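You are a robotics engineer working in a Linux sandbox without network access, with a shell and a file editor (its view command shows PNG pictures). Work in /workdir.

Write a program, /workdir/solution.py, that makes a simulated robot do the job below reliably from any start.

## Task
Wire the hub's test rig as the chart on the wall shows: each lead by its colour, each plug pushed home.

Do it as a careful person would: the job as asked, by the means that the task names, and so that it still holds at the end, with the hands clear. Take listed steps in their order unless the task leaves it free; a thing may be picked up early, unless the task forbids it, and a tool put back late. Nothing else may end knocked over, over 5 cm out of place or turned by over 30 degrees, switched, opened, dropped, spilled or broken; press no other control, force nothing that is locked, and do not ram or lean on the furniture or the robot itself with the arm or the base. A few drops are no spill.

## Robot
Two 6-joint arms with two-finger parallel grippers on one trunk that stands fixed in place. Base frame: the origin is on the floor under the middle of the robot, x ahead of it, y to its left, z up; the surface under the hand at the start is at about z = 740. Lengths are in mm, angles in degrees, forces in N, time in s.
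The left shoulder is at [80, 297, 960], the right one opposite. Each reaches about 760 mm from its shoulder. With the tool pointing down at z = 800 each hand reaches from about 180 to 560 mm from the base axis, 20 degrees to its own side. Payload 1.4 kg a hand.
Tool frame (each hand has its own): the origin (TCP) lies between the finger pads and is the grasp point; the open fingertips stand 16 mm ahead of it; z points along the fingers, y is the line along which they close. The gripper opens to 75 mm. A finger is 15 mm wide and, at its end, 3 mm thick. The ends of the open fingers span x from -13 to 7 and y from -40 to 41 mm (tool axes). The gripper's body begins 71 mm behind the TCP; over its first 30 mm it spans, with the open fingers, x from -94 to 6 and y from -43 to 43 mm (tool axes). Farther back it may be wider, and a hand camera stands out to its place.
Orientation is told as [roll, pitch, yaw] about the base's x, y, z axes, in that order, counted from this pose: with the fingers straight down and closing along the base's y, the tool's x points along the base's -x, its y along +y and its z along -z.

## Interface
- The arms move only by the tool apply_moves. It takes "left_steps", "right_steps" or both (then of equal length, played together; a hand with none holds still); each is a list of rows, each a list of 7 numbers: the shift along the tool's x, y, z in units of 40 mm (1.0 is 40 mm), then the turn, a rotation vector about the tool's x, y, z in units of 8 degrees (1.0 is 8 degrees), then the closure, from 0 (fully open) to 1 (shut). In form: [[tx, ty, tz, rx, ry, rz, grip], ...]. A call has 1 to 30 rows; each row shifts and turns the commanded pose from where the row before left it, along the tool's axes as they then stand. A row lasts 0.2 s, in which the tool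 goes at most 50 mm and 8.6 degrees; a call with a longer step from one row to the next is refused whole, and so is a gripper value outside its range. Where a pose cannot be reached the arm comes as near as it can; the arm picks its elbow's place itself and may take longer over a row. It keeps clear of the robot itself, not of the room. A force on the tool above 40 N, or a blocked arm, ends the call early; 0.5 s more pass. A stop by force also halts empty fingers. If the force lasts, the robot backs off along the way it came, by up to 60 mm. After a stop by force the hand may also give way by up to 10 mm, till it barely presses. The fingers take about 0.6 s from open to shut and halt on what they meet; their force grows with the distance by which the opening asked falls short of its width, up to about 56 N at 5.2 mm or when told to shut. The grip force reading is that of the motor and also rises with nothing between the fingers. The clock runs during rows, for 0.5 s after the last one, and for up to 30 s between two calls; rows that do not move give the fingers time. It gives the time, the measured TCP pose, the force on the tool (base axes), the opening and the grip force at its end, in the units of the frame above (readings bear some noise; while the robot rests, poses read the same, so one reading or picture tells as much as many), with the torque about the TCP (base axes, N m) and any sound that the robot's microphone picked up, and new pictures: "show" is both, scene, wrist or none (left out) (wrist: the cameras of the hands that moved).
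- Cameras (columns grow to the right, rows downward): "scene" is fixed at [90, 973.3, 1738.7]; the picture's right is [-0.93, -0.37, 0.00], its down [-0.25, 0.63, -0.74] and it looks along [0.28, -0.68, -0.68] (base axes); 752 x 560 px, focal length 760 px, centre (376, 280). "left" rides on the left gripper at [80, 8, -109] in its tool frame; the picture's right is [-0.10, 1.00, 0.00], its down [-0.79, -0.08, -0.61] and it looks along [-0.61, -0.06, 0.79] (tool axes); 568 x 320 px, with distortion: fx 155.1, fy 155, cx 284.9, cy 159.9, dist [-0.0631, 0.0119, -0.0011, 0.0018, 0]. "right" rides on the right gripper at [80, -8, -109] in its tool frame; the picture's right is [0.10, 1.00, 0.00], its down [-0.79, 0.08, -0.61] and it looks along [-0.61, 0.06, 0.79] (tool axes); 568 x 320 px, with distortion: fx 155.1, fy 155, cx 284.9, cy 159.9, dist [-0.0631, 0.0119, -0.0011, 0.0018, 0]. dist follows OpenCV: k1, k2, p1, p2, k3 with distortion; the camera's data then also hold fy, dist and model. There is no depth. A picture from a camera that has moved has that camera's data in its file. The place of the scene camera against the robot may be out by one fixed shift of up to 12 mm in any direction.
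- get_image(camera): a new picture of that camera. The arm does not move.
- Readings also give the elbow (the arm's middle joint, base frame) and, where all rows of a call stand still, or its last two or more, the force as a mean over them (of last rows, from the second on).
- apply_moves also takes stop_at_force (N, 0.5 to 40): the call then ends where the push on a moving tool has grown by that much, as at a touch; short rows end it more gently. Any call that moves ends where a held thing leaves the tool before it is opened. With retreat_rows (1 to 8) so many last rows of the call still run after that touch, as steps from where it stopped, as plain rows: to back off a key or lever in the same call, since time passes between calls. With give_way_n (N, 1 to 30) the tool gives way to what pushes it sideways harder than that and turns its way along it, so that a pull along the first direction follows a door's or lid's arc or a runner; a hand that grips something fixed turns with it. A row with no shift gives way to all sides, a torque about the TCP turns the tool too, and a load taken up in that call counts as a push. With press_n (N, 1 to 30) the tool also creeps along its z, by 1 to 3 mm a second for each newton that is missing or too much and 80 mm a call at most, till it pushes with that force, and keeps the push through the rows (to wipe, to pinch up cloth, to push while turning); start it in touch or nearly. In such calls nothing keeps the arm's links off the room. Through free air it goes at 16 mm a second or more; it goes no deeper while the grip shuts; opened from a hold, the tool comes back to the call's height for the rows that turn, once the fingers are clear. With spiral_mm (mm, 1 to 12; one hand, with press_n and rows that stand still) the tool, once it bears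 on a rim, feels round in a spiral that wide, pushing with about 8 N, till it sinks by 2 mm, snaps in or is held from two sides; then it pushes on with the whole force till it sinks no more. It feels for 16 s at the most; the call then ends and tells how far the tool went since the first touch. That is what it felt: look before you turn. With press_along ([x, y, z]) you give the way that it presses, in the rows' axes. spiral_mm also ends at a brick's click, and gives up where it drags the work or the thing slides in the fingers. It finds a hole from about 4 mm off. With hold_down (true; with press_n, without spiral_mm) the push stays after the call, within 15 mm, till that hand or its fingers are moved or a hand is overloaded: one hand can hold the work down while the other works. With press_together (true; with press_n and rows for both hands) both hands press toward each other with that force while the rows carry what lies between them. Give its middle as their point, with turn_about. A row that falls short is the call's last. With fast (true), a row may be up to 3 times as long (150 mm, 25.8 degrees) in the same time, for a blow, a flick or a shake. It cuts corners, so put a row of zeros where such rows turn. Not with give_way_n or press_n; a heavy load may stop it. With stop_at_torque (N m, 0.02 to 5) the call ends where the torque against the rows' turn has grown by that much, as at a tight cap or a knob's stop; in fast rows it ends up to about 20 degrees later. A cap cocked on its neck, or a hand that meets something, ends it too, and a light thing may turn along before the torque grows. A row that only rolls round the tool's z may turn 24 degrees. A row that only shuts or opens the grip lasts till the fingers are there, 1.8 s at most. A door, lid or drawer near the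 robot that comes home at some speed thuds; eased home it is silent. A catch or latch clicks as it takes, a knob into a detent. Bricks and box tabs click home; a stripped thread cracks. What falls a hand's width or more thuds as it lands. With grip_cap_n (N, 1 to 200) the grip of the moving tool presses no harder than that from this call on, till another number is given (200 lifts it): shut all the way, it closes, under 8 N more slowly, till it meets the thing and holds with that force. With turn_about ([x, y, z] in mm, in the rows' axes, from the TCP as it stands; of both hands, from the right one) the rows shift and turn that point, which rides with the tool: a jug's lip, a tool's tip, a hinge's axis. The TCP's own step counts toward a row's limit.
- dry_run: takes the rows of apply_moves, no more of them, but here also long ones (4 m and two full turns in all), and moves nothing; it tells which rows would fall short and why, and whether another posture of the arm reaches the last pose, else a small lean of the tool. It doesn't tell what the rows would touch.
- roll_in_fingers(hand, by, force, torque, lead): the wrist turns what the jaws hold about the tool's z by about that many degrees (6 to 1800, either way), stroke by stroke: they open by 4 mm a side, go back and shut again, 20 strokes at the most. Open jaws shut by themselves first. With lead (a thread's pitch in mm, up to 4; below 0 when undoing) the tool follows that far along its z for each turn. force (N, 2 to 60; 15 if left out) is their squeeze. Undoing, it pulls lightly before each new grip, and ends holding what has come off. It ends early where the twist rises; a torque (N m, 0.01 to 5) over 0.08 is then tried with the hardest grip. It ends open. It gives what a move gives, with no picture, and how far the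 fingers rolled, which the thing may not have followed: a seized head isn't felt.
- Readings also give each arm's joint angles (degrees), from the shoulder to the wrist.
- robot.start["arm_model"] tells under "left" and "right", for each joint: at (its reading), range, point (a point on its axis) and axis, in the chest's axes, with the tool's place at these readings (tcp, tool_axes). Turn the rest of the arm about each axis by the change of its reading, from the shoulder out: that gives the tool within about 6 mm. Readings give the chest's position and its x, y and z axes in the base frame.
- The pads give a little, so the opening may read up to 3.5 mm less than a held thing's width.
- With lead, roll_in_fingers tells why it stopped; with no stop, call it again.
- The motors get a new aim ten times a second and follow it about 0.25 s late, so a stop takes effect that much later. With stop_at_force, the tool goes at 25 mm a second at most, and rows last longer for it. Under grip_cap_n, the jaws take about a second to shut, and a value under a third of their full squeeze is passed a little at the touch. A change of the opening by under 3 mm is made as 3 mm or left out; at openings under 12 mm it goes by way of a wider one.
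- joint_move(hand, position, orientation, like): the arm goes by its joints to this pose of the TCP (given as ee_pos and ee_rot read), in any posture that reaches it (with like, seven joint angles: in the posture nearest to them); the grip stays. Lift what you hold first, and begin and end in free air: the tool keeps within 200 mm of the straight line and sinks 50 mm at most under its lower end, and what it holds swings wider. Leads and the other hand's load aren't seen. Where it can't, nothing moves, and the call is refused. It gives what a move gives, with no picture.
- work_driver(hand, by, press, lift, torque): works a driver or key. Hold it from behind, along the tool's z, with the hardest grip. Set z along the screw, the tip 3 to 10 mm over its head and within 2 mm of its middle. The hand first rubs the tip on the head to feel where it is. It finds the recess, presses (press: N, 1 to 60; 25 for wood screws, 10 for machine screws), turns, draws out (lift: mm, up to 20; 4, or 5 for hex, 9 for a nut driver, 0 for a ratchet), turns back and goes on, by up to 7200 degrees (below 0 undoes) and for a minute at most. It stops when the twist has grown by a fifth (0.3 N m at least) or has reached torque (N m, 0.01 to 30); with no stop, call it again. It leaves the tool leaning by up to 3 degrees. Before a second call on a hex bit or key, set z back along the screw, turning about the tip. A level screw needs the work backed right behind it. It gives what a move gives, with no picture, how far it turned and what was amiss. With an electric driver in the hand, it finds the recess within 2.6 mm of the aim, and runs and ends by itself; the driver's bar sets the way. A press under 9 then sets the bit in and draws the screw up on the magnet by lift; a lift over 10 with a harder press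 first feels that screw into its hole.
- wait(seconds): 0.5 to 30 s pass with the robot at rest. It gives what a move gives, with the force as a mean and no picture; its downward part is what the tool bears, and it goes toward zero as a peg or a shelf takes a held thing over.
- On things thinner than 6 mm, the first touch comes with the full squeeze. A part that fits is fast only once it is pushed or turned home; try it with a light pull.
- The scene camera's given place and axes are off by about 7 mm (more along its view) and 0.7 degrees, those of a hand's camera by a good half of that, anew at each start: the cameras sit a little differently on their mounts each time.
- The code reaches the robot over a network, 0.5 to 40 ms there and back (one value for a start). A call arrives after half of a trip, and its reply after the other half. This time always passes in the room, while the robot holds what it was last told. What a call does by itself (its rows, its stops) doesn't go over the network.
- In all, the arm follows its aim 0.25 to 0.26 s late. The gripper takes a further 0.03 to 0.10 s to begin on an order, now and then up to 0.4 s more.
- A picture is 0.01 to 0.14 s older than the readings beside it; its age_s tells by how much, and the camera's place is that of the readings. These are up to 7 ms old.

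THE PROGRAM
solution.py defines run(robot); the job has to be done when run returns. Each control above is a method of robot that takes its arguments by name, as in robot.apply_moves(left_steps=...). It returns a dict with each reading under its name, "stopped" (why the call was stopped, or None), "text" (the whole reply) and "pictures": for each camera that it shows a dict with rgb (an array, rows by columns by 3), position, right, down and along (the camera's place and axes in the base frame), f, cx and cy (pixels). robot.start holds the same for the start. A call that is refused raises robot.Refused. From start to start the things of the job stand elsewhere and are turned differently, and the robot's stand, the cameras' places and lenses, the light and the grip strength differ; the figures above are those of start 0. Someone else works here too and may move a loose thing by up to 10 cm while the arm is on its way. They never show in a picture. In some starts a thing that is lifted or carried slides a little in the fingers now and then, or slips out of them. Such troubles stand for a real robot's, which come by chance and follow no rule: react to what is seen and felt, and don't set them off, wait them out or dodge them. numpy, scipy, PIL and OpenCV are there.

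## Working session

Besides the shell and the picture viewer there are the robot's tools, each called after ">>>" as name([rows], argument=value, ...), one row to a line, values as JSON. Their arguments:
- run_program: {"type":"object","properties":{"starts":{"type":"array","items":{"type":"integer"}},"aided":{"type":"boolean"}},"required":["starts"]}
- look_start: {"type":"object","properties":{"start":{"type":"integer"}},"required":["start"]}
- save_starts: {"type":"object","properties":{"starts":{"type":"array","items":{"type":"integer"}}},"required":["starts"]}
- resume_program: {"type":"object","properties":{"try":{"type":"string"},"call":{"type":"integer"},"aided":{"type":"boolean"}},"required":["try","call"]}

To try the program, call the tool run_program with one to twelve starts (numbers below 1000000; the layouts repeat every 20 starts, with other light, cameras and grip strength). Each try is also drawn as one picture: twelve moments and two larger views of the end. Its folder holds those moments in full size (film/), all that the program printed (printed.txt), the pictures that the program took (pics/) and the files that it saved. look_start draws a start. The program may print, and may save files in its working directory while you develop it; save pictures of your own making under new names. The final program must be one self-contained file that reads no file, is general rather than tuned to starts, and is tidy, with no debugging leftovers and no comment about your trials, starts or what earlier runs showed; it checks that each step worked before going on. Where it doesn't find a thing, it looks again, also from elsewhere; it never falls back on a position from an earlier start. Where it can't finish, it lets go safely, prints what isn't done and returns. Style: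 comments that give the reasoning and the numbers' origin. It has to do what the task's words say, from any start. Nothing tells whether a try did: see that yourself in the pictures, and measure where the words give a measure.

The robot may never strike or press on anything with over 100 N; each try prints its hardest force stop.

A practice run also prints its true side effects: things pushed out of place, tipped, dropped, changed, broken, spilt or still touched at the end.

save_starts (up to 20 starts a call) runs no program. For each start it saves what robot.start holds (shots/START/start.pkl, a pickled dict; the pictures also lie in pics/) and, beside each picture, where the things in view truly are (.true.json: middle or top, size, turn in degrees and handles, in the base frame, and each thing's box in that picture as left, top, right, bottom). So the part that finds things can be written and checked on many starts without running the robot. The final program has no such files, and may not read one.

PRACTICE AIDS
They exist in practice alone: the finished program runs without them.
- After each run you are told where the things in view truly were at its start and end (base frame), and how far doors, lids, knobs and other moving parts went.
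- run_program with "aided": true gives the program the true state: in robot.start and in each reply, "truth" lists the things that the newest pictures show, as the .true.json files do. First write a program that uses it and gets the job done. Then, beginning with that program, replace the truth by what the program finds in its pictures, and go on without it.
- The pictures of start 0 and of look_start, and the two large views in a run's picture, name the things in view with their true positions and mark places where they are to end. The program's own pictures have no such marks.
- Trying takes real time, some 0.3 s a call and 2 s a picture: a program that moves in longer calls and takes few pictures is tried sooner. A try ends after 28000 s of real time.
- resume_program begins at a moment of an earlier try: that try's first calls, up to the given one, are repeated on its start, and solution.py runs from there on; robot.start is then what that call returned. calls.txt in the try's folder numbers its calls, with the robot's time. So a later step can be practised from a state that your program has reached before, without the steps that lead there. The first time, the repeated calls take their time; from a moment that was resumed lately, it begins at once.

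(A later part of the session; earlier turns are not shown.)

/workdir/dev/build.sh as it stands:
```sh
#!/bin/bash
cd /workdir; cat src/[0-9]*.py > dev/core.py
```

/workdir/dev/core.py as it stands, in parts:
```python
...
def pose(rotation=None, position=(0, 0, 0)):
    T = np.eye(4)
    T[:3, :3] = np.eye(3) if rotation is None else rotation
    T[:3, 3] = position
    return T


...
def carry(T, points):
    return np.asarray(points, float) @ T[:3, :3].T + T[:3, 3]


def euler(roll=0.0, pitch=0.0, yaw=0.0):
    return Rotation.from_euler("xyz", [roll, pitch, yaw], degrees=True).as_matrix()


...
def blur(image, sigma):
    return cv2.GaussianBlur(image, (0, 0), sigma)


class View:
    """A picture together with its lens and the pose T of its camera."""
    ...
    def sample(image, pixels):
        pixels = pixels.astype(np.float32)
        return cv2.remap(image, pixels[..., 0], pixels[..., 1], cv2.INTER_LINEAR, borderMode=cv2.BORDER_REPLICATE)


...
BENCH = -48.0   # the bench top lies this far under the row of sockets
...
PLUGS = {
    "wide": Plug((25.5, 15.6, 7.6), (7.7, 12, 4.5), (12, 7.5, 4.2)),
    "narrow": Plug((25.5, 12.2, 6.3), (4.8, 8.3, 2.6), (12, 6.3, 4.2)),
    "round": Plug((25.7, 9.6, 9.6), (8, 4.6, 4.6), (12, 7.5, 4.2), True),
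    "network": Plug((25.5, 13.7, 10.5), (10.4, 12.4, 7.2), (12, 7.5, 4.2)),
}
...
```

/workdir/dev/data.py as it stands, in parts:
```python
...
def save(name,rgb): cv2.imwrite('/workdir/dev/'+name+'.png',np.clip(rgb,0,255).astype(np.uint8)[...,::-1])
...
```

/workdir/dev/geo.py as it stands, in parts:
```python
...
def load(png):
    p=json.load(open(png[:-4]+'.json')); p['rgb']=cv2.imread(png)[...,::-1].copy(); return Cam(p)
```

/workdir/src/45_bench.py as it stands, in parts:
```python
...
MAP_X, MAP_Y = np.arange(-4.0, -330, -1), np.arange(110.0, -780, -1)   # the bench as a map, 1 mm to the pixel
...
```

View /workdir/dev/a.png

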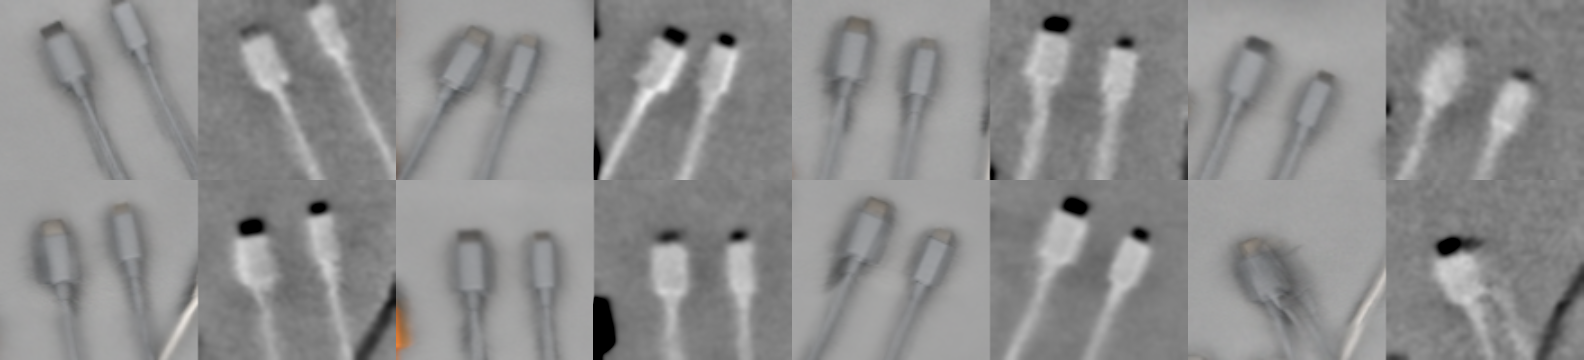

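```bash
cd /workdir; cat >> src/45_bench.py <<'E'
# The leads' colours as the map shows them (means over plug bodies).
COLOURS = {"orange": (0.21, -0.38, -1.27), "green": (-0.88, -0.08, -0.68), "red": (0.14, -1.0, -1.12),
           "purple": (-0.22, -0.70, 0.03), "blue": (-1.03, -0.44, 0.17)}


def ramp(value, none, full):
    return np.clip((value - none) / (full - none), 0, 1)


def colour_share(image, colour):
    """For each pixel of a map, how much of it (0 to 1) a lead of this colour covers."""
    image = blur(image, 0.8)
    light, blueness = image.mean(2), image[..., 2] - image[..., 0]
    if colour in COLOURS:
        tint, wanted = (np.exp(c) / np.exp(c).mean(-1, keepdims=True) - 1 for c in (image, np.array(COLOURS[colour])))
        along = tint @ wanted / np.linalg.norm(wanted)
        likeness = along / (np.linalg.norm(tint, axis=2) + 1e-6)
        return ramp(along / np.linalg.norm(wanted), 0.15, 0.75) * ramp(likeness, 0.94, 0.975)
    neutral = ramp(image.std(2), 0.13, 0.07)
    if colour == "black":
        return ramp(light, -0.45, -1.0) * neutral
    if colour == "white":   # brighter and a little warmer than the bench
        return ramp(light, -0.1, 0.15) * ramp(blueness, -0.01, -0.035) * neutral
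    # Grey is as bright as the bench, and only 4 % bluer.
    neutral = cv2.erode(ramp(image.std(2), 0.07, 0.045), np.ones((5, 5)))
    return ramp(blur(blueness, 1), 0.008, 0.032) * ramp(light, -0.9, -0.6) * neutral


def outline_samples(plug):
    """Groups of points round a plug's shoulder: (points, whether they show its colour, weight)."""
    length, half = plug.body[0], plug.body[1] / 2

    def patch(xs, ys):
        return np.array([(x, y) for x in xs for y in ys], float)

    front, rear = np.linspace(-2, -length / 2, 4), np.linspace(-length / 2, 2 - length, 4)
    across, beside = np.linspace(-1, 1, 5) * (half - 1.5), np.array([half + 4.0, half + 6.0])
    return [(patch(front, across), True, 1.5), (patch(rear, across), True, 1.5),
            (patch(-length - np.arange(2, 18, 3), [-1, 1]), True, 1.5),                  # cone and cord
            (patch([4, 7, 10, 13], np.linspace(-1, 1, 5) * half), False, 1.5),           # the metal tip
            (patch(np.r_[front, rear], beside), False, 0.7), (patch(np.r_[front, rear], -beside), False, 0.7),
            (patch(-length - np.arange(6, 15, 3), [6.5, 8]), False, 0.5),
            (patch(-length - np.arange(6, 15, 3), [-6.5, -8]), False, 0.5)]


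def outline_score(share, plug, places):
    """How plug-like (1 at best) the map is at each (x, y, heading)."""
    x, y, angle = places[:, :1], places[:, 1:2], np.radians(places[:, 2:])
    total = 0.0
    for points, coloured, weight in outline_samples(plug):
        u = MAP_Y[0] - (y + np.sin(angle) * points[:, 0] + np.cos(angle) * points[:, 1])
        v = MAP_X[0] - (x + np.cos(angle) * points[:, 0] - np.sin(angle) * points[:, 1])
        mean = View.sample(share, np.stack([u, v], -1)).mean(1)
        total = total + weight * (1 - mean if coloured else mean)
    return 1 - total / 3


def spot_plugs(share, kinds):
    """Plug-like places on a map of one colour, best first, as (score, kind, pose)."""
    thick = blur(share.astype(np.float32), 4)
    peaks = np.argwhere((thick > 0.5) & (thick == cv2.dilate(thick, np.ones((9, 9)))))
    grid = np.reshape(np.meshgrid(np.arange(-10, 11, 2.5), np.arange(-10, 11, 2.5), np.arange(0, 360, 10)), (3, -1)).T
    grid[:, :2] += 12.5 * np.c_[np.cos(np.radians(grid[:, 2])), np.sin(np.radians(grid[:, 2]))]
    fine = np.reshape(np.meshgrid(*[np.linspace(-1, 1, 7)] * 3), (3, -1)).T * [2, 2, 7]
    spots = []
    for i, j in sorted(peaks, key=lambda p: -thick[p[0], p[1]])[:30]:
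        for kind in kinds:
            best = np.array([MAP_X[i], MAP_Y[j], 0])
            for places in (grid, fine, fine / 2):
                scores = outline_score(share, PLUGS[kind], best + places)
                best = best + places[scores.argmax()]
            spots.append((scores.max(), kind, lying_at(PLUGS[kind], *best)))
    kept = []
    for spot in sorted(spots, key=lambda s: -s[0]):
        if all(np.linalg.norm(middle(spot[2]) - middle(other[2])) > 10 for other in kept):
            kept.append(spot)
    return kept


def lying_at(plug, x, y, yaw):
    return pose(euler(yaw=yaw), (x, y, BENCH + plug.body[2] / 2))


def middle(T):
    """The middle of the body of a plug with this pose."""
    return carry(T, [-12.5, 0, 0])


E
dev/build.sh; cd dev; cat > t1.py <<'E'
from data import *
import time
D=pickle.load(open('maps.pkl','rb')); ims=[]
KINDS={'orange':['network'],'black':['round'],'white':['round']}
for st,(M,W) in D.items():
    im=np.clip(np.exp(M)*150,0,255).astype(np.uint8).copy(); t=time.time(); s=''
    for c in ('black','orange','grey','white','green','red','purple','blue'):
        sh=C.colour_share(M,c).astype(np.float32); sp=C.spot_plugs(sh,KINDS.get(c,['wide','narrow']))
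        s+=f' {c}:'+','.join(f'{x[0]:.2f}{x[1][0]}' for x in sp[:4])
        for sc,k,T in sp[:2]:
            p=C.PLUGS[k]; q=C.carry(T,[(0,p.body[1]/2,0),(8,0,0),(0,-p.body[1]/2,0),(-25.5,-p.body[1]/2,0),(-25.5,p.body[1]/2,0)])
            cv2.polylines(im,[np.round(np.c_[110-q[:,1],-4-q[:,0]]*16).astype(np.int32)],True,(255,255,0),1,cv2.LINE_AA,4)
    print(st,round(time.time()-t,1),s); ims.append(im[:260,20:])
save('a',grid(ims,2))
E
python t1.py
```

```text
1 0.9  black:0.97r,0.96r orange:0.90n,0.87n grey:0.83n,0.78n,0.66n,0.58n white:0.98r,0.98r green:0.97w,0.96n red:0.97w,0.96n purple:0.96w,0.96w blue:0.98w,0.95w,0.39n,0.26w
3 1.1  black:0.94r,0.94r orange:0.87n,0.86n,0.38n,0.32n grey:0.90w,0.81n,0.81n,0.53n white:1.00r,0.99r green:0.96w,0.96n red:0.98w,0.96n purple:0.97n,0.96w blue:0.96n,0.82w
4 0.9  black:0.99r,0.99r orange:0.90n,0.87n grey:0.78n,0.78n,0.76n,0.68w white:1.00r,0.99r green:0.97w,0.95n red:0.93n,0.93w purple:0.98n,0.96w blue:0.95n,0.92w
5 1.0  black:0.99r,0.93r orange:0.81n,0.76n,0.38n grey:0.82n,0.78n,0.72n,0.56n white:1.00r,1.00r green:0.97w,0.97n red:0.96n,0.95w purple:0.97w,0.97w blue:1.00n,0.89w,0.33n,0.29n
7 0.8  black:0.99r,0.99r orange:0.85n,0.84n,0.39n grey:0.74n,0.72n,0.72n,0.53w white:1.00r,0.99r green:0.96n,0.95w red:0.94n,0.93w purple:0.97n,0.94w blue:0.98w,0.98n
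11 0.8  black:0.71r,0.67r,0.62r orange:0.83n,0.75n,0.44n,0.41n grey:0.79n,0.79n,0.75w,0.54n white:0.99r,0.99r green:0.91w,0.90n red:0.97w,0.92w purple:0.95n,0.94w blue:0.99w,0.98n
13 0.9  black:0.99r,0.98r,0.53r orange:0.86n,0.81n,0.34n,0.25n grey:0.81n,0.79n,0.77w,0.59n white:0.98r,0.95r green:0.95w,0.93n red:0.95n,0.94w purple:0.96w,0.96w blue:0.94w,0.89w
16 0.9  black:0.99r,0.98r orange:0.89n,0.86n grey:0.80n,0.74w,0.72n,0.68n white:0.99r,0.99r,0.32r green:0.91w,0.90n red:0.90n,0.84w purple:0.98w,0.98n blue:0.99n,0.90w
```

View /workdir/dev/a.png

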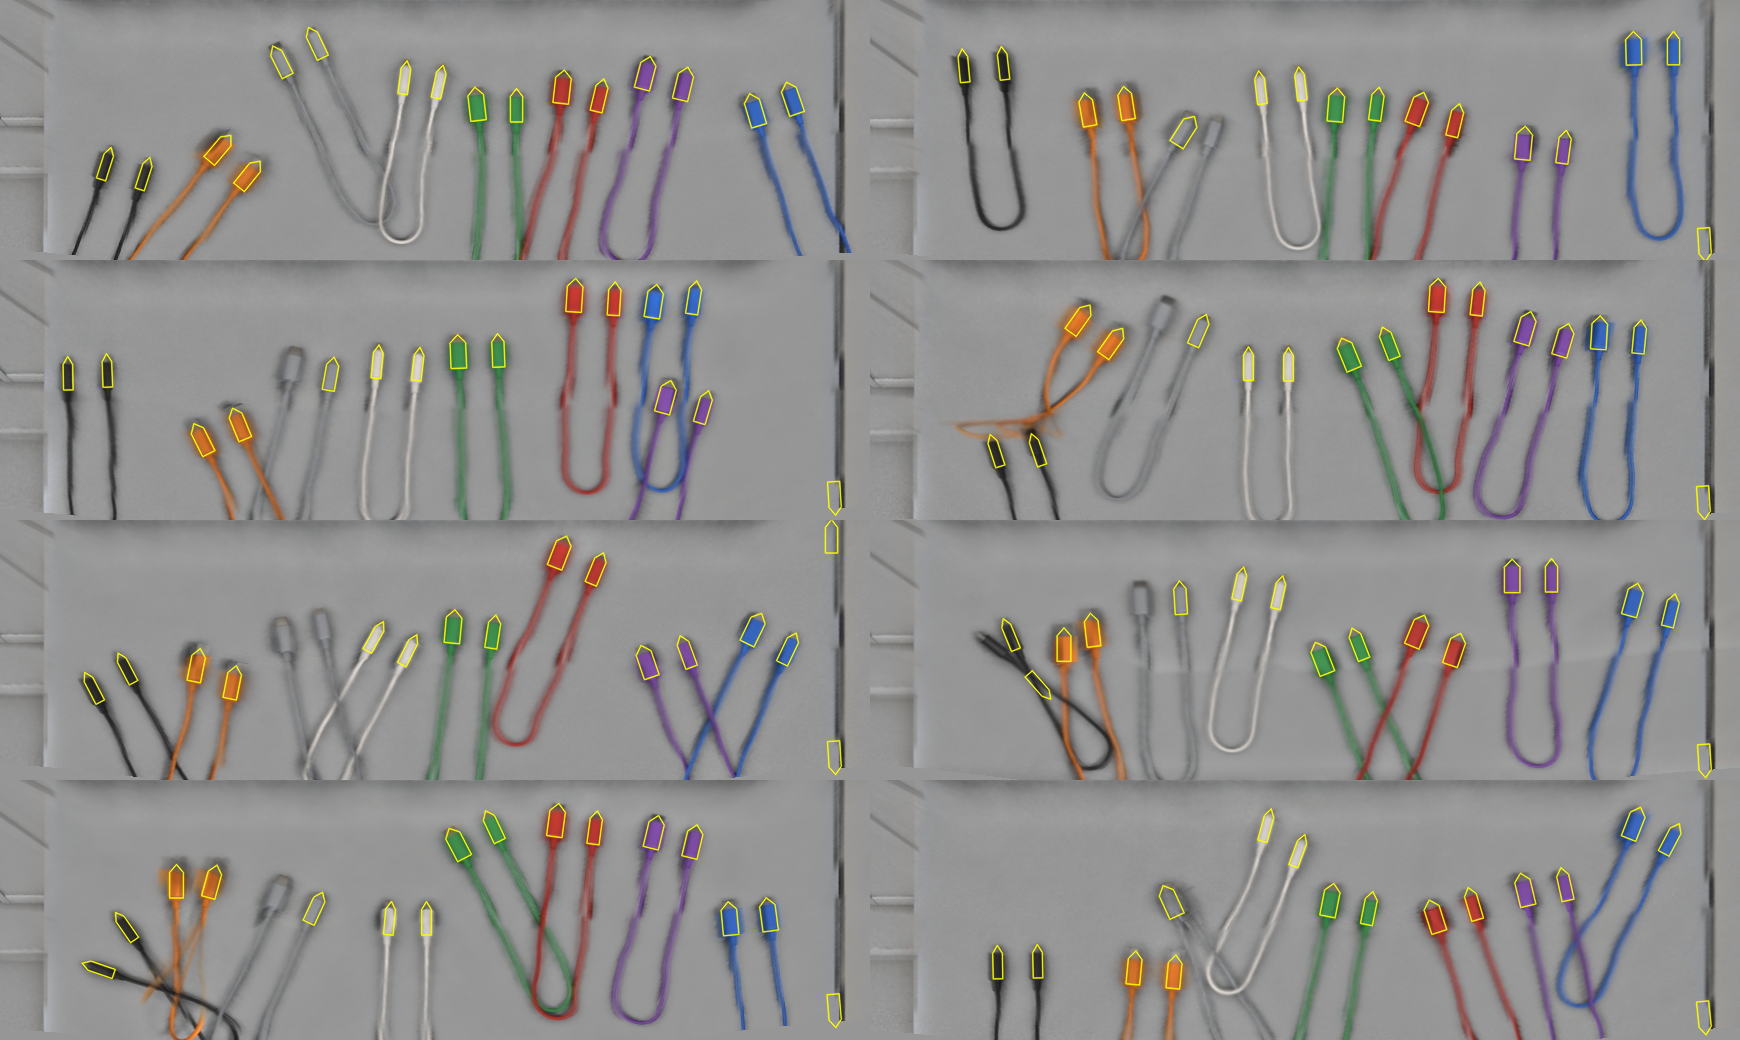

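```bash
cd /workdir; ls; ls src dev; wc -l src/*.py dev/*.py; cat src/0* 2>/dev/null; cat src/10_geometry.py; cat dev/build.sh
```

```text
dev
pics
runs
shots
solution.py
src
start0
dev:
__pycache__
a.png
ba.pkl
ba.py
build.sh
core.py
data.py
drv.py
exp.py
fitf.py
fitp.py
fitw.py
geo.py
maps.pkl
meas.py
mont.py
mos.py
rec.py
sc0.png
sc12.png
sc16.png
sc4.png
sc8.png
show.py
sid.py
sid2.py
t1.py
tex.png
tex2.pkl

src:
10_geometry.py
20_rig.py
30_arm.py
40_plugs.py
45_bench.py
   114 src/10_geometry.py
   196 src/20_rig.py
   258 src/30_arm.py
   144 src/40_plugs.py
   133 src/45_bench.py
    92 dev/ba.py
   845 dev/core.py
    28 dev/data.py
    56 dev/drv.py
    66 dev/exp.py
    58 dev/fitf.py
    28 dev/fitp.py
    30 dev/fitw.py
    29 dev/geo.py
    33 dev/meas.py
    16 dev/mont.py
    21 dev/mos.py
    13 dev/rec.py
     9 dev/show.py
    22 dev/sid.py
    21 dev/sid2.py
    14 dev/t1.py
  2226 total
import cv2
import numpy as np
from PIL import Image, ImageDraw, ImageFont
from scipy.optimize import least_squares
from scipy.spatial.transform import Rotation

# ------------------------------------------------------------------ geometry
# Poses are 4 x 4 matrices, lengths are mm and angles degrees. The "rig frame"
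# has its origin in the middle of the first socket, x into the boxes' common
# front, y to the left and z up.

FINGERS_DOWN = np.diag([-1.0, 1.0, -1.0])


def pose(rotation=None, position=(0, 0, 0)):
    T = np.eye(4)
    T[:3, :3] = np.eye(3) if rotation is None else rotation
    T[:3, 3] = position
    return T


def turn(vector):
    """Rotation matrix of a rotation vector in degrees."""
    return cv2.Rodrigues(np.radians(np.asarray(vector, float)))[0]


def turn_of(rotation):
    return Rotation.from_matrix(rotation[:3, :3]).as_rotvec(degrees=True)


def nudge(x):
    """The pose that shifts by x[:3] and turns by the rotation vector x[3:6]."""
    return pose(turn(x[3:6]), x[:3])


def nudge_of(T):
    return np.r_[T[:3, 3], turn_of(T)]


def shift(x=0.0, y=0.0, z=0.0):
    return pose(position=(x, y, z))


def inverse(T):
    return pose(T[:3, :3].T, -T[:3, :3].T @ T[:3, 3])


def carry(T, points):
    return np.asarray(points, float) @ T[:3, :3].T + T[:3, 3]


def euler(roll=0.0, pitch=0.0, yaw=0.0):
    return Rotation.from_euler("xyz", [roll, pitch, yaw], degrees=True).as_matrix()


def leaning(position, lean, yaw=0.0):
    """Tool pose with the fingers pointing down and `lean` degrees forward."""
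    return pose(euler(0, -lean, yaw) @ FINGERS_DOWN, position)


def heading(T):
    """Which way a pose's x axis points, seen from above."""
    return np.degrees(np.arctan2(T[1, 0], T[0, 0]))


def blur(image, sigma):
    return cv2.GaussianBlur(image, (0, 0), sigma)


class View:
    """A picture together with its lens and the pose T of its camera."""

    def __init__(self, picture):
        self.rgb = picture["rgb"].astype(np.float32)
        self.grey = self.rgb @ np.float32([0.4, 0.45, 0.15])
        self.focal = np.array([picture["f"], picture.get("fy", picture["f"])], float)
        self.centre = np.array([picture["cx"], picture["cy"]], float)
        self.dist = np.array(picture.get("dist", np.zeros(5)), float)
        axes = np.array([picture[k] for k in ("right", "down", "along")], float).T
        self.told = pose(Rotation.from_matrix(axes).as_matrix(), picture["position"])
        self.T = self.told

    def project(self, points, T=None):
        """Pixels of points; those behind or far beside the lens land far outside."""
        T = self.T if T is None else T
        q = (np.asarray(points, float) - T[:3, 3]) @ T[:3, :3]
        depth = np.maximum(q[..., 2], 1e-3)
        x, y = np.clip(q[..., 0] / depth, -4, 4), np.clip(q[..., 1] / depth, -4, 4)
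        k1, k2, p1, p2, k3 = self.dist
        r2 = x * x + y * y
        k = 1 + r2 * (k1 + r2 * (k2 + r2 * k3))
        u = x * k + 2 * p1 * x * y + p2 * (r2 + 2 * x * x)
        v = y * k + 2 * p2 * x * y + p1 * (r2 + 2 * y * y)
        return np.stack([u, v], -1) * self.focal + self.centre

    def rays(self, pixels):
        matrix = np.array([[self.focal[0], 0, self.centre[0]], [0, self.focal[1], self.centre[1]], [0, 0, 1]])
        flat = cv2.undistortPoints(np.asarray(pixels, float).reshape(-1, 1, 2), matrix, self.dist)[:, 0]
        return np.c_[flat, np.ones(len(flat))] @ self.T[:3, :3].T

    def on_level(self, pixels, z):
        rays = self.rays(pixels)
        return self.T[:3, 3] + rays * ((z - self.T[2, 3]) / rays[:, 2])[:, None]

    def inside(self, pixels, margin=2):
        size = np.array(self.grey.shape[::-1])
        return np.all((pixels > margin) & (pixels < size - 1 - margin), axis=-1)

    @staticmethod
    def sample(image, pixels):
        pixels = pixels.astype(np.float32)
        return cv2.remap(image, pixels[..., 0], pixels[..., 1], cv2.INTER_LINEAR, borderMode=cv2.BORDER_REPLICATE)


#!/bin/bash
cd /workdir; cat src/[0-9]*.py > dev/core.py
```

```bash
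cd /workdir; cat src/20_rig.py
```

```text
# ------------------------------------------------------------------- the rig
# The rig's make: five boxes screwed to one plate, their fronts flush and all
# sockets in one row. The numbers were measured from close pictures (good to
# 0.2 mm); "s" is the distance to the right of the first socket, so y = -s.

BENCH = -48.0   # the bench top lies this far under the row of sockets
WALL = 157.0    # and the chart this far behind the fronts

SOCKETS = {     # name: (s, the kind of plug that it takes)
    "network LAN": (0, "network"), "computer LAN": (60, "network"),
    "computer 12 V": (96, "round"), "computer USB": (132, "wide"),
    "supply 12 V": (196, "round"), "supply 5 V": (236, "round"),
    "hub 5 V": (302, "round"), "hub HOST": (332, "narrow"),
    "hub 1": (362, "wide"), "hub 2": (392, "wide"), "hub 3": (422, "wide"), "hub 4": (452, "wide"),
    "tester A": (533, "narrow"), "tester B": (569, "narrow"),
    "tester C": (605, "narrow"), "tester D": (641, "narrow"),
}
MOUTHS = {"network": (13.2, 9.4), "round": (6.2, 6.2), "wide": (13.0, 5.4), "narrow": (9.2, 3.4)}
FRONTS = [      # left, right, bottom, top, grey of the paint, grey of the print
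    (-22, 24, -43, 38, 180, 35), (41, 152, -43, 49, 46, 200), (172, 260, -43, 78, 85, 205),
    (283.5, 470, -15, 39, 118, 35), (503, 669, -43, 79, 60, 205),
]
DISPLAYS = [(180.2, 254.0, 34.1, 57.9), (520.0, 653.5, 34.1, 57.9)]
LABELS = [      # text, middle (s, z), width, height
    ("NETWORK", 0.23, 31.46, 39.6, 5.7), ("LAN", 0.58, 17.61, 23.8, 8.6),
    ("TEST COMPUTER", 96.87, 41.47, 97.4, 8.4), ("LAN", 60.37, 17.63, 23.9, 8.7),
    ("12 V", 96.34, 17.84, 25.1, 8.7), ("USB", 131.98, 17.78, 24.3, 8.8),
    ("POWER SUPPLY", 217.45, 71.51, 78.0, 7.1), ("12 V", 196.28, 17.69, 25.1, 8.7),
    ("5 V", 236.11, 17.61, 23.3, 11.0), ("DESK HUB", 376.93, 31.52, 67.0, 9.3),
    ("5 V", 302.0, 17.64, 23.4, 10.9), ("HOST", 332.1, 17.64, 25.2, 6.5),
    ("1", 360.79, 17.6, 5.3, 10.9), ("2", 391.49, 17.71, 7.9, 10.9),
    ("3", 421.54, 17.67, 7.7, 10.9), ("4", 451.59, 17.53, 9.1, 11.1),
    ("LOAD TESTER", 586.41, 71.49, 90.3, 9.5), ("A", 532.5, 17.42, 10.9, 11.2),
    ("B", 568.62, 17.67, 9.6, 10.9), ("C", 604.49, 17.71, 10.0, 11.0), ("D", 640.58, 17.66, 9.6, 10.8),
]
STRIP = (-70.0, 720.0, -60.0, 120.0)   # the part of the front plane that is looked at


def draw_front():
    """The rig's front as a grey drawing, 4 pixels to the mm."""
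    image = np.full((int(4 * (STRIP[3] - STRIP[2])), int(4 * (STRIP[1] - STRIP[0]))), 120, np.float32)
    s = STRIP[0] + (np.arange(image.shape[1]) + 0.5) / 4
    z = STRIP[3] - (np.arange(image.shape[0]) + 0.5) / 4

    def paint(cover, grey):
        image[:] += np.clip(cover, 0, 1) * (grey - image)

    def box(left, right, bottom, top):
        across = np.clip(4 * np.minimum(s - left, right - s) + 0.5, 0, 1)
        return np.outer(np.clip(4 * np.minimum(z - bottom, top - z) + 0.5, 0, 1), across)

    for *edges, grey, _ in FRONTS:
        paint(box(*edges), grey)
    for left, right, bottom, top in DISPLAYS:
        paint(box(left - 1, right + 1, bottom - 1, top + 1), 35)
        paint(box(left, right, bottom, top), 133)
    for at, kind in SOCKETS.values():
        for rim, grey in ((0.9, 105), (0, 35)):
            w, h = np.array(MOUTHS[kind]) / 2 + rim
            disc = 4 * (w - np.hypot(s - at, z[:, None])) + 0.5
            paint(disc if kind == "round" else box(at - w, at + w, -h, h), grey)
    font = ImageFont.load_default(100)
    for text, at, level, width, height in LABELS:
        sheet = Image.new("L", (1100, 160))
        ImageDraw.Draw(sheet).text((20, 10), text, 255, font, stroke_width=3)
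        word = np.asarray(sheet.crop(sheet.getbbox()), np.float32) / 255
        u = ((s - at) / width + 0.5) * word.shape[1] + 9.5
        v = ((level - z) / height + 0.5) * word.shape[0] + 9.5
        cover = View.sample(blur(np.pad(word, 10), 2), np.stack(np.meshgrid(u, v), -1))
        paint(cover, next(f[5] for f in FRONTS if f[0] < at < f[1]))
    return image


def landmarks():
    """Small patches of the front (left, right, bottom, top) that fix a camera well."""
    patches = []
    for _, at, level, width, height in LABELS:
        pieces = max(1, round(width / 30))
        cuts = at + np.linspace(-1, 1, pieces + 1) * (width / 2 + (4 if width < 12 else 1.5))
        patches += [(a, b, level - height / 2 - 2, level + height / 2 + 2) for a, b in zip(cuts, cuts[1:])]
    for left, right, bottom, top in DISPLAYS:
        patches += [(left - 4, left + 12, bottom - 4, top + 4), (right - 12, right + 4, bottom - 4, top + 4)]
    return patches


class RigFinder:
    """Finds where a camera is from the print on the rig's front.

    The picture is redrawn as the front would look from straight ahead if the
    camera's guessed pose were right. Where patches of the drawing turn up in
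    it tells how the pose has to be corrected; this is done from coarse to fine.
    """

    def __init__(self):
        self.drawing = draw_front()
        self.scaled = {}
        self.fine = landmarks()
        self.coarse = [(-22, 24, -10, 38), (41, 152, -10, 49), (172, 260, -10, 78), (283, 365, -15, 39),
                       (345, 410, -15, 39), (385, 470, -15, 39), (503, 590, -10, 79), (582, 669, -10, 79)]

    def _scale(self, mm):
        if mm not in self.scaled:
            s = np.arange(STRIP[0], STRIP[1], mm)
            z = np.arange(STRIP[3], STRIP[2], -mm)
            S, Z = np.meshgrid(s, z)
            pixels = np.stack([4 * (S - STRIP[0]) - 0.5, 4 * (STRIP[3] - Z) - 0.5], -1)
            self.scaled[mm] = np.stack([0 * S, -S, Z], -1), View.sample(blur(self.drawing, 4 * mm), pixels)
        return self.scaled[mm]

    def matches(self, view, patches, mm, reach, least):
        """For each patch that is found: its place on the rig, its pixel and its likeness."""
        plane, drawing = self._scale(mm)
        pixels = view.project(plane)
        seen = view.inside(pixels)
        strip = view.sample(view.grey, pixels)
        places, found, likeness = [], [], []
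        pad = int(reach / mm)
        for left, right, bottom, top in patches:
            u0, u1 = int((left - STRIP[0]) / mm), int((right - STRIP[0]) / mm) + 2
            v0, v1 = int((STRIP[3] - top) / mm), int((STRIP[3] - bottom) / mm) + 2
            a, b = max(u0 - pad, 0), max(v0 - pad, 0)
            if not seen[b:v1 + pad, a:u1 + pad].any():
                continue
            score = cv2.matchTemplate(strip[b:v1 + pad, a:u1 + pad], drawing[v0:v1, u0:u1], cv2.TM_CCOEFF_NORMED)
            _, best, _, (i, j) = cv2.minMaxLoc(score)
            if best < least or not (0 < i < score.shape[1] - 1 and 0 < j < score.shape[0] - 1):
                continue
            if not seen[b + j:b + j + v1 - v0, a + i:a + i + u1 - u0].all():
                continue
            across, down = peak(score[j, i - 1:i + 2]), peak(score[j - 1:j + 2, i])
            middle = plane[(v0 + v1) // 2, (u0 + u1) // 2]
            places.append(middle)
            found.append(middle - mm * np.array([0, a + i + across - u0, b + j + down - v0]))
            likeness.append(best)
        return np.reshape(places, (-1, 3)), view.project(np.reshape(found, (-1, 3))), np.array(likeness)

    def locate(self, view, doubt):
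        """Correct view.T, whose error (a nudge) has the covariance `doubt`.

        Returns the information matrix of what was seen, or None, with view.T
        left as it was, if too few landmarks agree.
        """
        guess = view.T
        whiten = np.linalg.inv(np.linalg.cholesky(doubt))
        stages = [(self.fine, 1.0, 8, 0.6, 1.0), (self.fine, 0.6, 3, 0.7, 0.2)]
        if np.trace(doubt[:3, :3]) > 6 ** 2:
            stages = [(self.coarse, 2.0, 50, 0.5, 3.0), (self.coarse, 2.0, 20, 0.5, 2.0)] + stages[:1] + stages
        for patches, mm, reach, least, noise in stages:
            places, pixels, _ = self.matches(view, patches, mm, reach, least)
            if len(places) < 2:
                view.T = guess
                return None
            start = view.T

            def misfit(x):
                error = (view.project(places, start @ nudge(x)) - pixels) / noise
                error /= (1 + (error ** 2).sum(1, keepdims=True) / 4) ** 0.35   # lets wrong matches count little
                return np.r_[error.ravel(), whiten @ nudge_of(inverse(guess) @ start @ nudge(x))]

            fit = least_squares(misfit, np.zeros(6), x_scale=[1, 1, 1, 0.2, 0.2, 0.2], method="lm")
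            view.T = start @ nudge(fit.x)
        agree = np.linalg.norm(view.project(places) - pixels, axis=1) < 0.5
        view.landmarks = int(agree.sum())
        if agree.sum() < 6 or agree.mean() < 0.6:
            view.T = guess
            return None
        seen = fit.jac[:-6][np.repeat(agree, 2)]
        return seen.T @ seen

    def discover(self, view, camera):
        """Find the rig in a picture whose camera has the pose `camera` over the floor. Returns the rig's pose or None.

        The hub, the one large yellow thing with that print, gives the first guess.
        """
        hue, colour, light = cv2.split(cv2.cvtColor(blur(view.rgb, 1).astype(np.uint8), cv2.COLOR_RGB2HSV))
        yellow = (hue > 16) & (hue < 32) & (colour > 140) & (light > 70)
        _, _, stats, middles = cv2.connectedComponentsWithStats(yellow.astype(np.uint8))
        for blob in 1 + np.argsort(-stats[1:, cv2.CC_STAT_AREA])[:4]:
            view.T = camera
            hub = view.on_level(middles[blob], BENCH_HEIGHT - BENCH + 22)[0]
            for farther in (0, -30, 30, -60, 60):
                rig = shift(*(hub + [farther - 12, 377, -22]))
                view.T = inverse(rig) @ camera
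                if self.locate(view, np.diag([25, 25, 25, 3, 3, 3]) ** 2) is not None and view.landmarks >= 9:
                    return camera @ inverse(view.T)
        return None


def peak(three):
    """Where a parabola through three neighbouring values peaks."""
    return 0.5 * (three[0] - three[2]) / min(three[0] - 2 * three[1] + three[2], -1e-9)


BENCH_HEIGHT = 740.0   # over the floor, as the robot's description gives it
```

```bash
cd /workdir; cat src/30_arm.py
```

```text
# ------------------------------------------------------------------ the arms

JOINTS = [0, 1, 3, 4, 5, 6]   # of the seven angles that are told, the third is a dummy

# A finger's cross sections in the tool frame, measured from its outline in the
# hand cameras: z, x of its far edge, x of its near edge, thickness at each.
FINGER = [(16, -7.2, 6.2, 2.5, 3.1), (-13, -27.3, 7.6, 4.0, 7.4), (-35, -40.1, 7.6, 8.0, 16.5),
          (-71, -94.0, 7.6, 10.0, 30.0)]


def finger_pieces(gap, sections=3):
    """Both fingers as convex pieces of eight corners each."""
    pieces = []
    for side in (1, -1):
        rings = [[(far, side * (gap / 2 + 0.7), z), (near, side * (gap / 2 + 0.7), z),
                  (near, side * (gap / 2 + thick), z), (far, side * (gap / 2 + thin), z)]
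                 for z, far, near, thin, thick in FINGER[:sections]]
        pieces += [np.array(a + b) for a, b in zip(rings, rings[1:])]
    return pieces


def finger_outline(view, gap, mount):
    """Points on the fingers' outline (tool frame) and its outward direction in the picture."""
    points, outward = [], []
    for piece in finger_pieces(gap):
        pixels = view.project(piece, mount)
        hull = cv2.convexHull(pixels.astype(np.float32), returnPoints=False)[:, 0]
        for a, b in zip(hull, np.roll(hull, -1)):
            if piece[a, 2] != piece[b, 2] or piece[a, 2] == FINGER[0][0]:   # no cut between two pieces
                along = pixels[b] - pixels[a]
                count = max(1, int(np.linalg.norm(along) / 3))
                points += [piece[a] + (piece[b] - piece[a]) * (k + 0.5) / count for k in range(count)]
                outward += [np.array([along[1], -along[0]]) / np.linalg.norm(along)] * count
    return np.array(points), np.array(outward)


class Chain:
    """An arm's kinematics as the motors see it, in the base frame."""

    def __init__(self, start, side):
        model = start["arm_model"][side]
        chest = pose(np.array(start["chest axes"], float).T, start["chest position"])
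        self.zero = np.array(model["at"])[JOINTS]
        self.limits = np.array(model["range"])[JOINTS]
        self.points = carry(chest, np.array(model["point"])[JOINTS])
        axes = np.array(model["axis"])[JOINTS] @ chest[:3, :3].T
        self.axes = axes / np.linalg.norm(axes, axis=1, keepdims=True)
        self.tool = chest @ pose(Rotation.from_matrix(np.array(model["tool_axes"]).T).as_matrix(), model["tcp"])

    def forward(self, q):
        """The tool's pose, and its Jacobian in mm and degrees for each degree."""
        T, axes, points = np.eye(4), [], []
        for axis, point, angle in zip(self.axes, self.points, q - self.zero):
            axes.append(T[:3, :3] @ axis)
            points.append(carry(T, point))
            R = turn(axis * angle)
            T = T @ pose(R, point - R @ point)
        T = T @ self.tool
        return T, np.vstack([np.radians(np.cross(axes, T[:3, 3] - np.array(points))).T, np.transpose(axes)])

    def solve(self, goal, q):
        """Joint angles near q that put the tool at goal, or None."""
        q = np.array(q, float)
        for _ in range(40):
            T, J = self.forward(q)
            error = np.r_[goal[:3, 3] - T[:3, 3], turn_of(goal[:3, :3] @ T[:3, :3].T)]
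            if np.abs(error).max() < 0.01:
                return q
            step = np.linalg.lstsq(J, error, rcond=None)[0]
            q += step / max(1, np.abs(step).max() / 15)
        return None


class Arm:
    """One arm with its hand camera. Poses going in and out are true poses in the rig frame.

    The motors' readings are off by some degrees, so a Kalman filter keeps
    estimating 18 numbers from each picture of the rig: the joints' offsets,
    the camera's seat on the hand and the rig's place before the robot.
    """

    # How far a joint's command must lead it before it moves (measured on slow sweeps).
    LAG = np.array([0.3, 0.85, 0.45, 0.7, 0.4, 0.4])

    def __init__(self, robot, side, finder, rig):
        self.robot, self.side, self.finder = robot, side, finder
        self.chain = Chain(robot.start, side)
        self.reading = robot.start
        self.command = self.told()
        self.opening = 75.0
        self.seat = inverse(self.told()) @ View(robot.start["pictures"][side]).told
        self.rig = rig
        self.state = np.zeros(18)
        self.doubt = np.diag(np.r_[1, 1, 1, 3, 1, 4, 4, 4, 4, 0.4, 0.4, 0.4, 15, 15, 8, 0.3, 0.3, 1] ** 2)
        self.last_look = self.angles()

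    # --- where the hand is

    def told(self):
        return pose(euler(*self.reading[self.side + "_ee_rot"]) @ FINGERS_DOWN, self.reading[self.side + "_ee_pos"])

    def angles(self):
        """The motors' angles; the pose is told more finely than they are."""
        coarse = np.array(self.reading[self.side + "_joint angles"])[JOINTS]
        fine = self.chain.solve(self.told(), coarse)
        return coarse if fine is None else fine

    def tool(self, q=None, state=None):
        q = self.angles() if q is None else q
        state = self.state if state is None else state
        return inverse(self.rig @ nudge(state[12:])) @ self.chain.forward(q + state[:6])[0]

    def mount(self, state=None):
        return self.seat @ nudge((self.state if state is None else state)[6:12])

    def angles_for(self, goal, near=None):
        near = self.angles() if near is None else near
        q = self.chain.solve(self.rig @ nudge(self.state[12:]) @ goal, near + self.state[:6])
        return None if q is None else q - self.state[:6]

    def gap(self):
        return self.reading[self.side + "_opening"]

    def force(self):
        return np.array(self.reading.get(self.side + "_mean force", self.reading[self.side + "_wrist_force"]))

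    def look(self):
        """Take a picture and learn from it. Its `fixed` tells whether the rig was seen."""
        view = View(self.robot.get_image(camera=self.side)["pictures"][self.side])
        q = self.angles()
        # Play and sag in the joints change with every move, the more the longer it is.
        wander = 0.1 + 0.008 * np.minimum(np.abs(q - self.last_look), 30)
        self.doubt[:6, :6] += np.diag(wander ** 2)
        self.last_look = q
        for _ in range(2):
            guess = self.tool(q) @ self.mount()
            H = np.transpose([nudge_of(inverse(guess) @ self.tool(q, x) @ self.mount(x)) / 0.01
                              for x in self.state + 0.01 * np.eye(18)])
            expected = H @ self.doubt @ H.T
            view.T = guess
            information = self.finder.locate(view, expected)
            view.fixed = information is not None
            if not view.fixed:
                break
            correction = nudge_of(inverse(guess) @ view.T)
            linear = np.abs(correction[3:]).max() < 1   # a longer step has to be taken again from where it ends
            self.learn(H, correction, information if linear else np.zeros((6, 6)))
            if linear:
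                break
        view.tool = view.T @ inverse(self.mount())
        view.gap = self.gap()
        return view

    def learn(self, H, correction, information):
        """Kalman update: a fit with this information has moved H @ state by `correction`."""
        expected = H @ self.doubt @ H.T
        gain = self.doubt @ H.T @ np.linalg.inv(expected)
        self.state = self.state + gain @ correction
        doubt = self.doubt - gain @ (expected - np.linalg.inv(np.linalg.inv(expected) + information)) @ gain.T
        self.doubt = (doubt + doubt.T) / 2

    def find_fingers(self, groups):
        """Learn the camera's seat from the fingers' outline. Each group holds views with one opening.

        The fingers are darker than nearly all that passes behind them, so the
        brightest value of each pixel leaves them alone on a light ground.
        """
        view = groups[0][0]
        images = [blur(np.max([v.grey for v in group], 0), 0.7) for group in groups]
        gaps = [group[0].gap for group in groups]
        H = np.eye(18)[6:12]
        whiten = np.linalg.inv(np.linalg.cholesky(H @ self.doubt @ H.T))
        start = self.mount()

        def contrast(offset):
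            total = 0.0
            for image, (points, outward) in zip(images, outlines):
                pixels = view.project(points, start @ nudge(offset))[None]
                total += (view.sample(image, pixels + 1.5 * outward) - view.sample(image, pixels - 1.5 * outward)).sum()
            return total

        outlines = [finger_outline(view, gap, start) for gap in gaps]
        grid = np.arange(-12.0, 12.1, 1.5)
        x = max((np.array([a, b, c, 0, 0, 0]) for a in grid for b in grid for c in (-7, 0, 7)), key=contrast)
        for reach in (4, 3, 2, 2):
            steps = np.arange(-reach, reach + 0.01, 0.25)
            edges = []
            for image, gap in zip(images, gaps):
                points, outward = finger_outline(view, gap, start @ nudge(x))
                pixels = view.project(points, start @ nudge(x))
                profile = view.sample(image, pixels[:, None] + outward[:, None] * steps[:, None])
                rise = np.gradient(cv2.GaussianBlur(profile, (9, 1), 2), axis=1)
                edges.append((points, outward, pixels + outward * steps[rise.argmax(1), None]))
            points, outward, pixels = (np.concatenate(part) for part in zip(*edges))

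            def misfit(x):
                return np.r_[((view.project(points, start @ nudge(x)) - pixels) * outward).sum(1) / 0.5, whiten @ x]

            fit = least_squares(misfit, x, loss="soft_l1")
            x = fit.x
        if np.median(np.abs(fit.fun[:-6])) > 1:
            return False
        self.learn(H, x, fit.jac[:-6].T @ fit.jac[:-6])
        return True

    # --- moving

    def play(self, commands, step=30.0, rest=0, **options):
        """Send the motors through these poses (base frame), in rows of at most `step` mm and 7 degrees."""
        rows = []
        closure = float(np.clip(1 - self.opening / 75, 0, 1))
        for goal in commands:
            way, spin = goal[:3, 3] - self.command[:3, 3], turn_of(inverse(self.command) @ goal)
            count = int(max(1, np.ceil(np.linalg.norm(way) / step), np.ceil(np.linalg.norm(spin) / 7)))
            for k in range(count):
                axes = self.command[:3, :3] @ turn(spin * k / count)
                rows.append(np.r_[axes.T @ way / count / 40, spin / count / 8, closure].tolist())
            self.command = goal
        rows += [[0.0] * 6 + [closure]] * rest
        for first in range(0, len(rows), 30):
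            self.reading = self.robot.apply_moves(**{self.side + "_steps": rows[first:first + 30]}, **options)
            if self.reading["stopped"]:
                self.command = self.told()
                return False
        return True

    def play_angles(self, postures, **options):
        return self.play([self.chain.forward(q)[0] for q in postures], **options)

    def move(self, *goals, **options):
        """Go through these poses, leading each joint by its lag."""
        q, postures = self.angles(), []
        for goal in goals:
            aim = self.angles_for(goal, q)
            if aim is None:
                return False
            postures.append(aim + self.LAG * np.clip((aim - q) / 0.3, -1, 1))
            q = aim
        return self.play_angles(postures, **options)

    def grip(self, opening):
        self.opening = opening
        self.play([], rest=3)

    def settle(self, goal, within=0.5, tries=6):
        """Bring the tool exactly to goal: a dying wobble shakes the joints out of their stiction."""
        aim = self.angles_for(goal)
        wobble = np.array([0.8, 2.0, -2.0, 1.6, 1.2, 1.2])
        centre = aim.copy()
        for k in range(tries):
            size = 1 if k == 0 else 0.8
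            self.play_angles([centre + size * wobble * (-1) ** i * (1 - i / 20) for i in range(21)], step=48)
            if np.linalg.norm(self.tool()[:3, 3] - goal[:3, 3]) < within:
                return True
            centre += (aim - self.angles()) / (k + 1.3)
        return False
```

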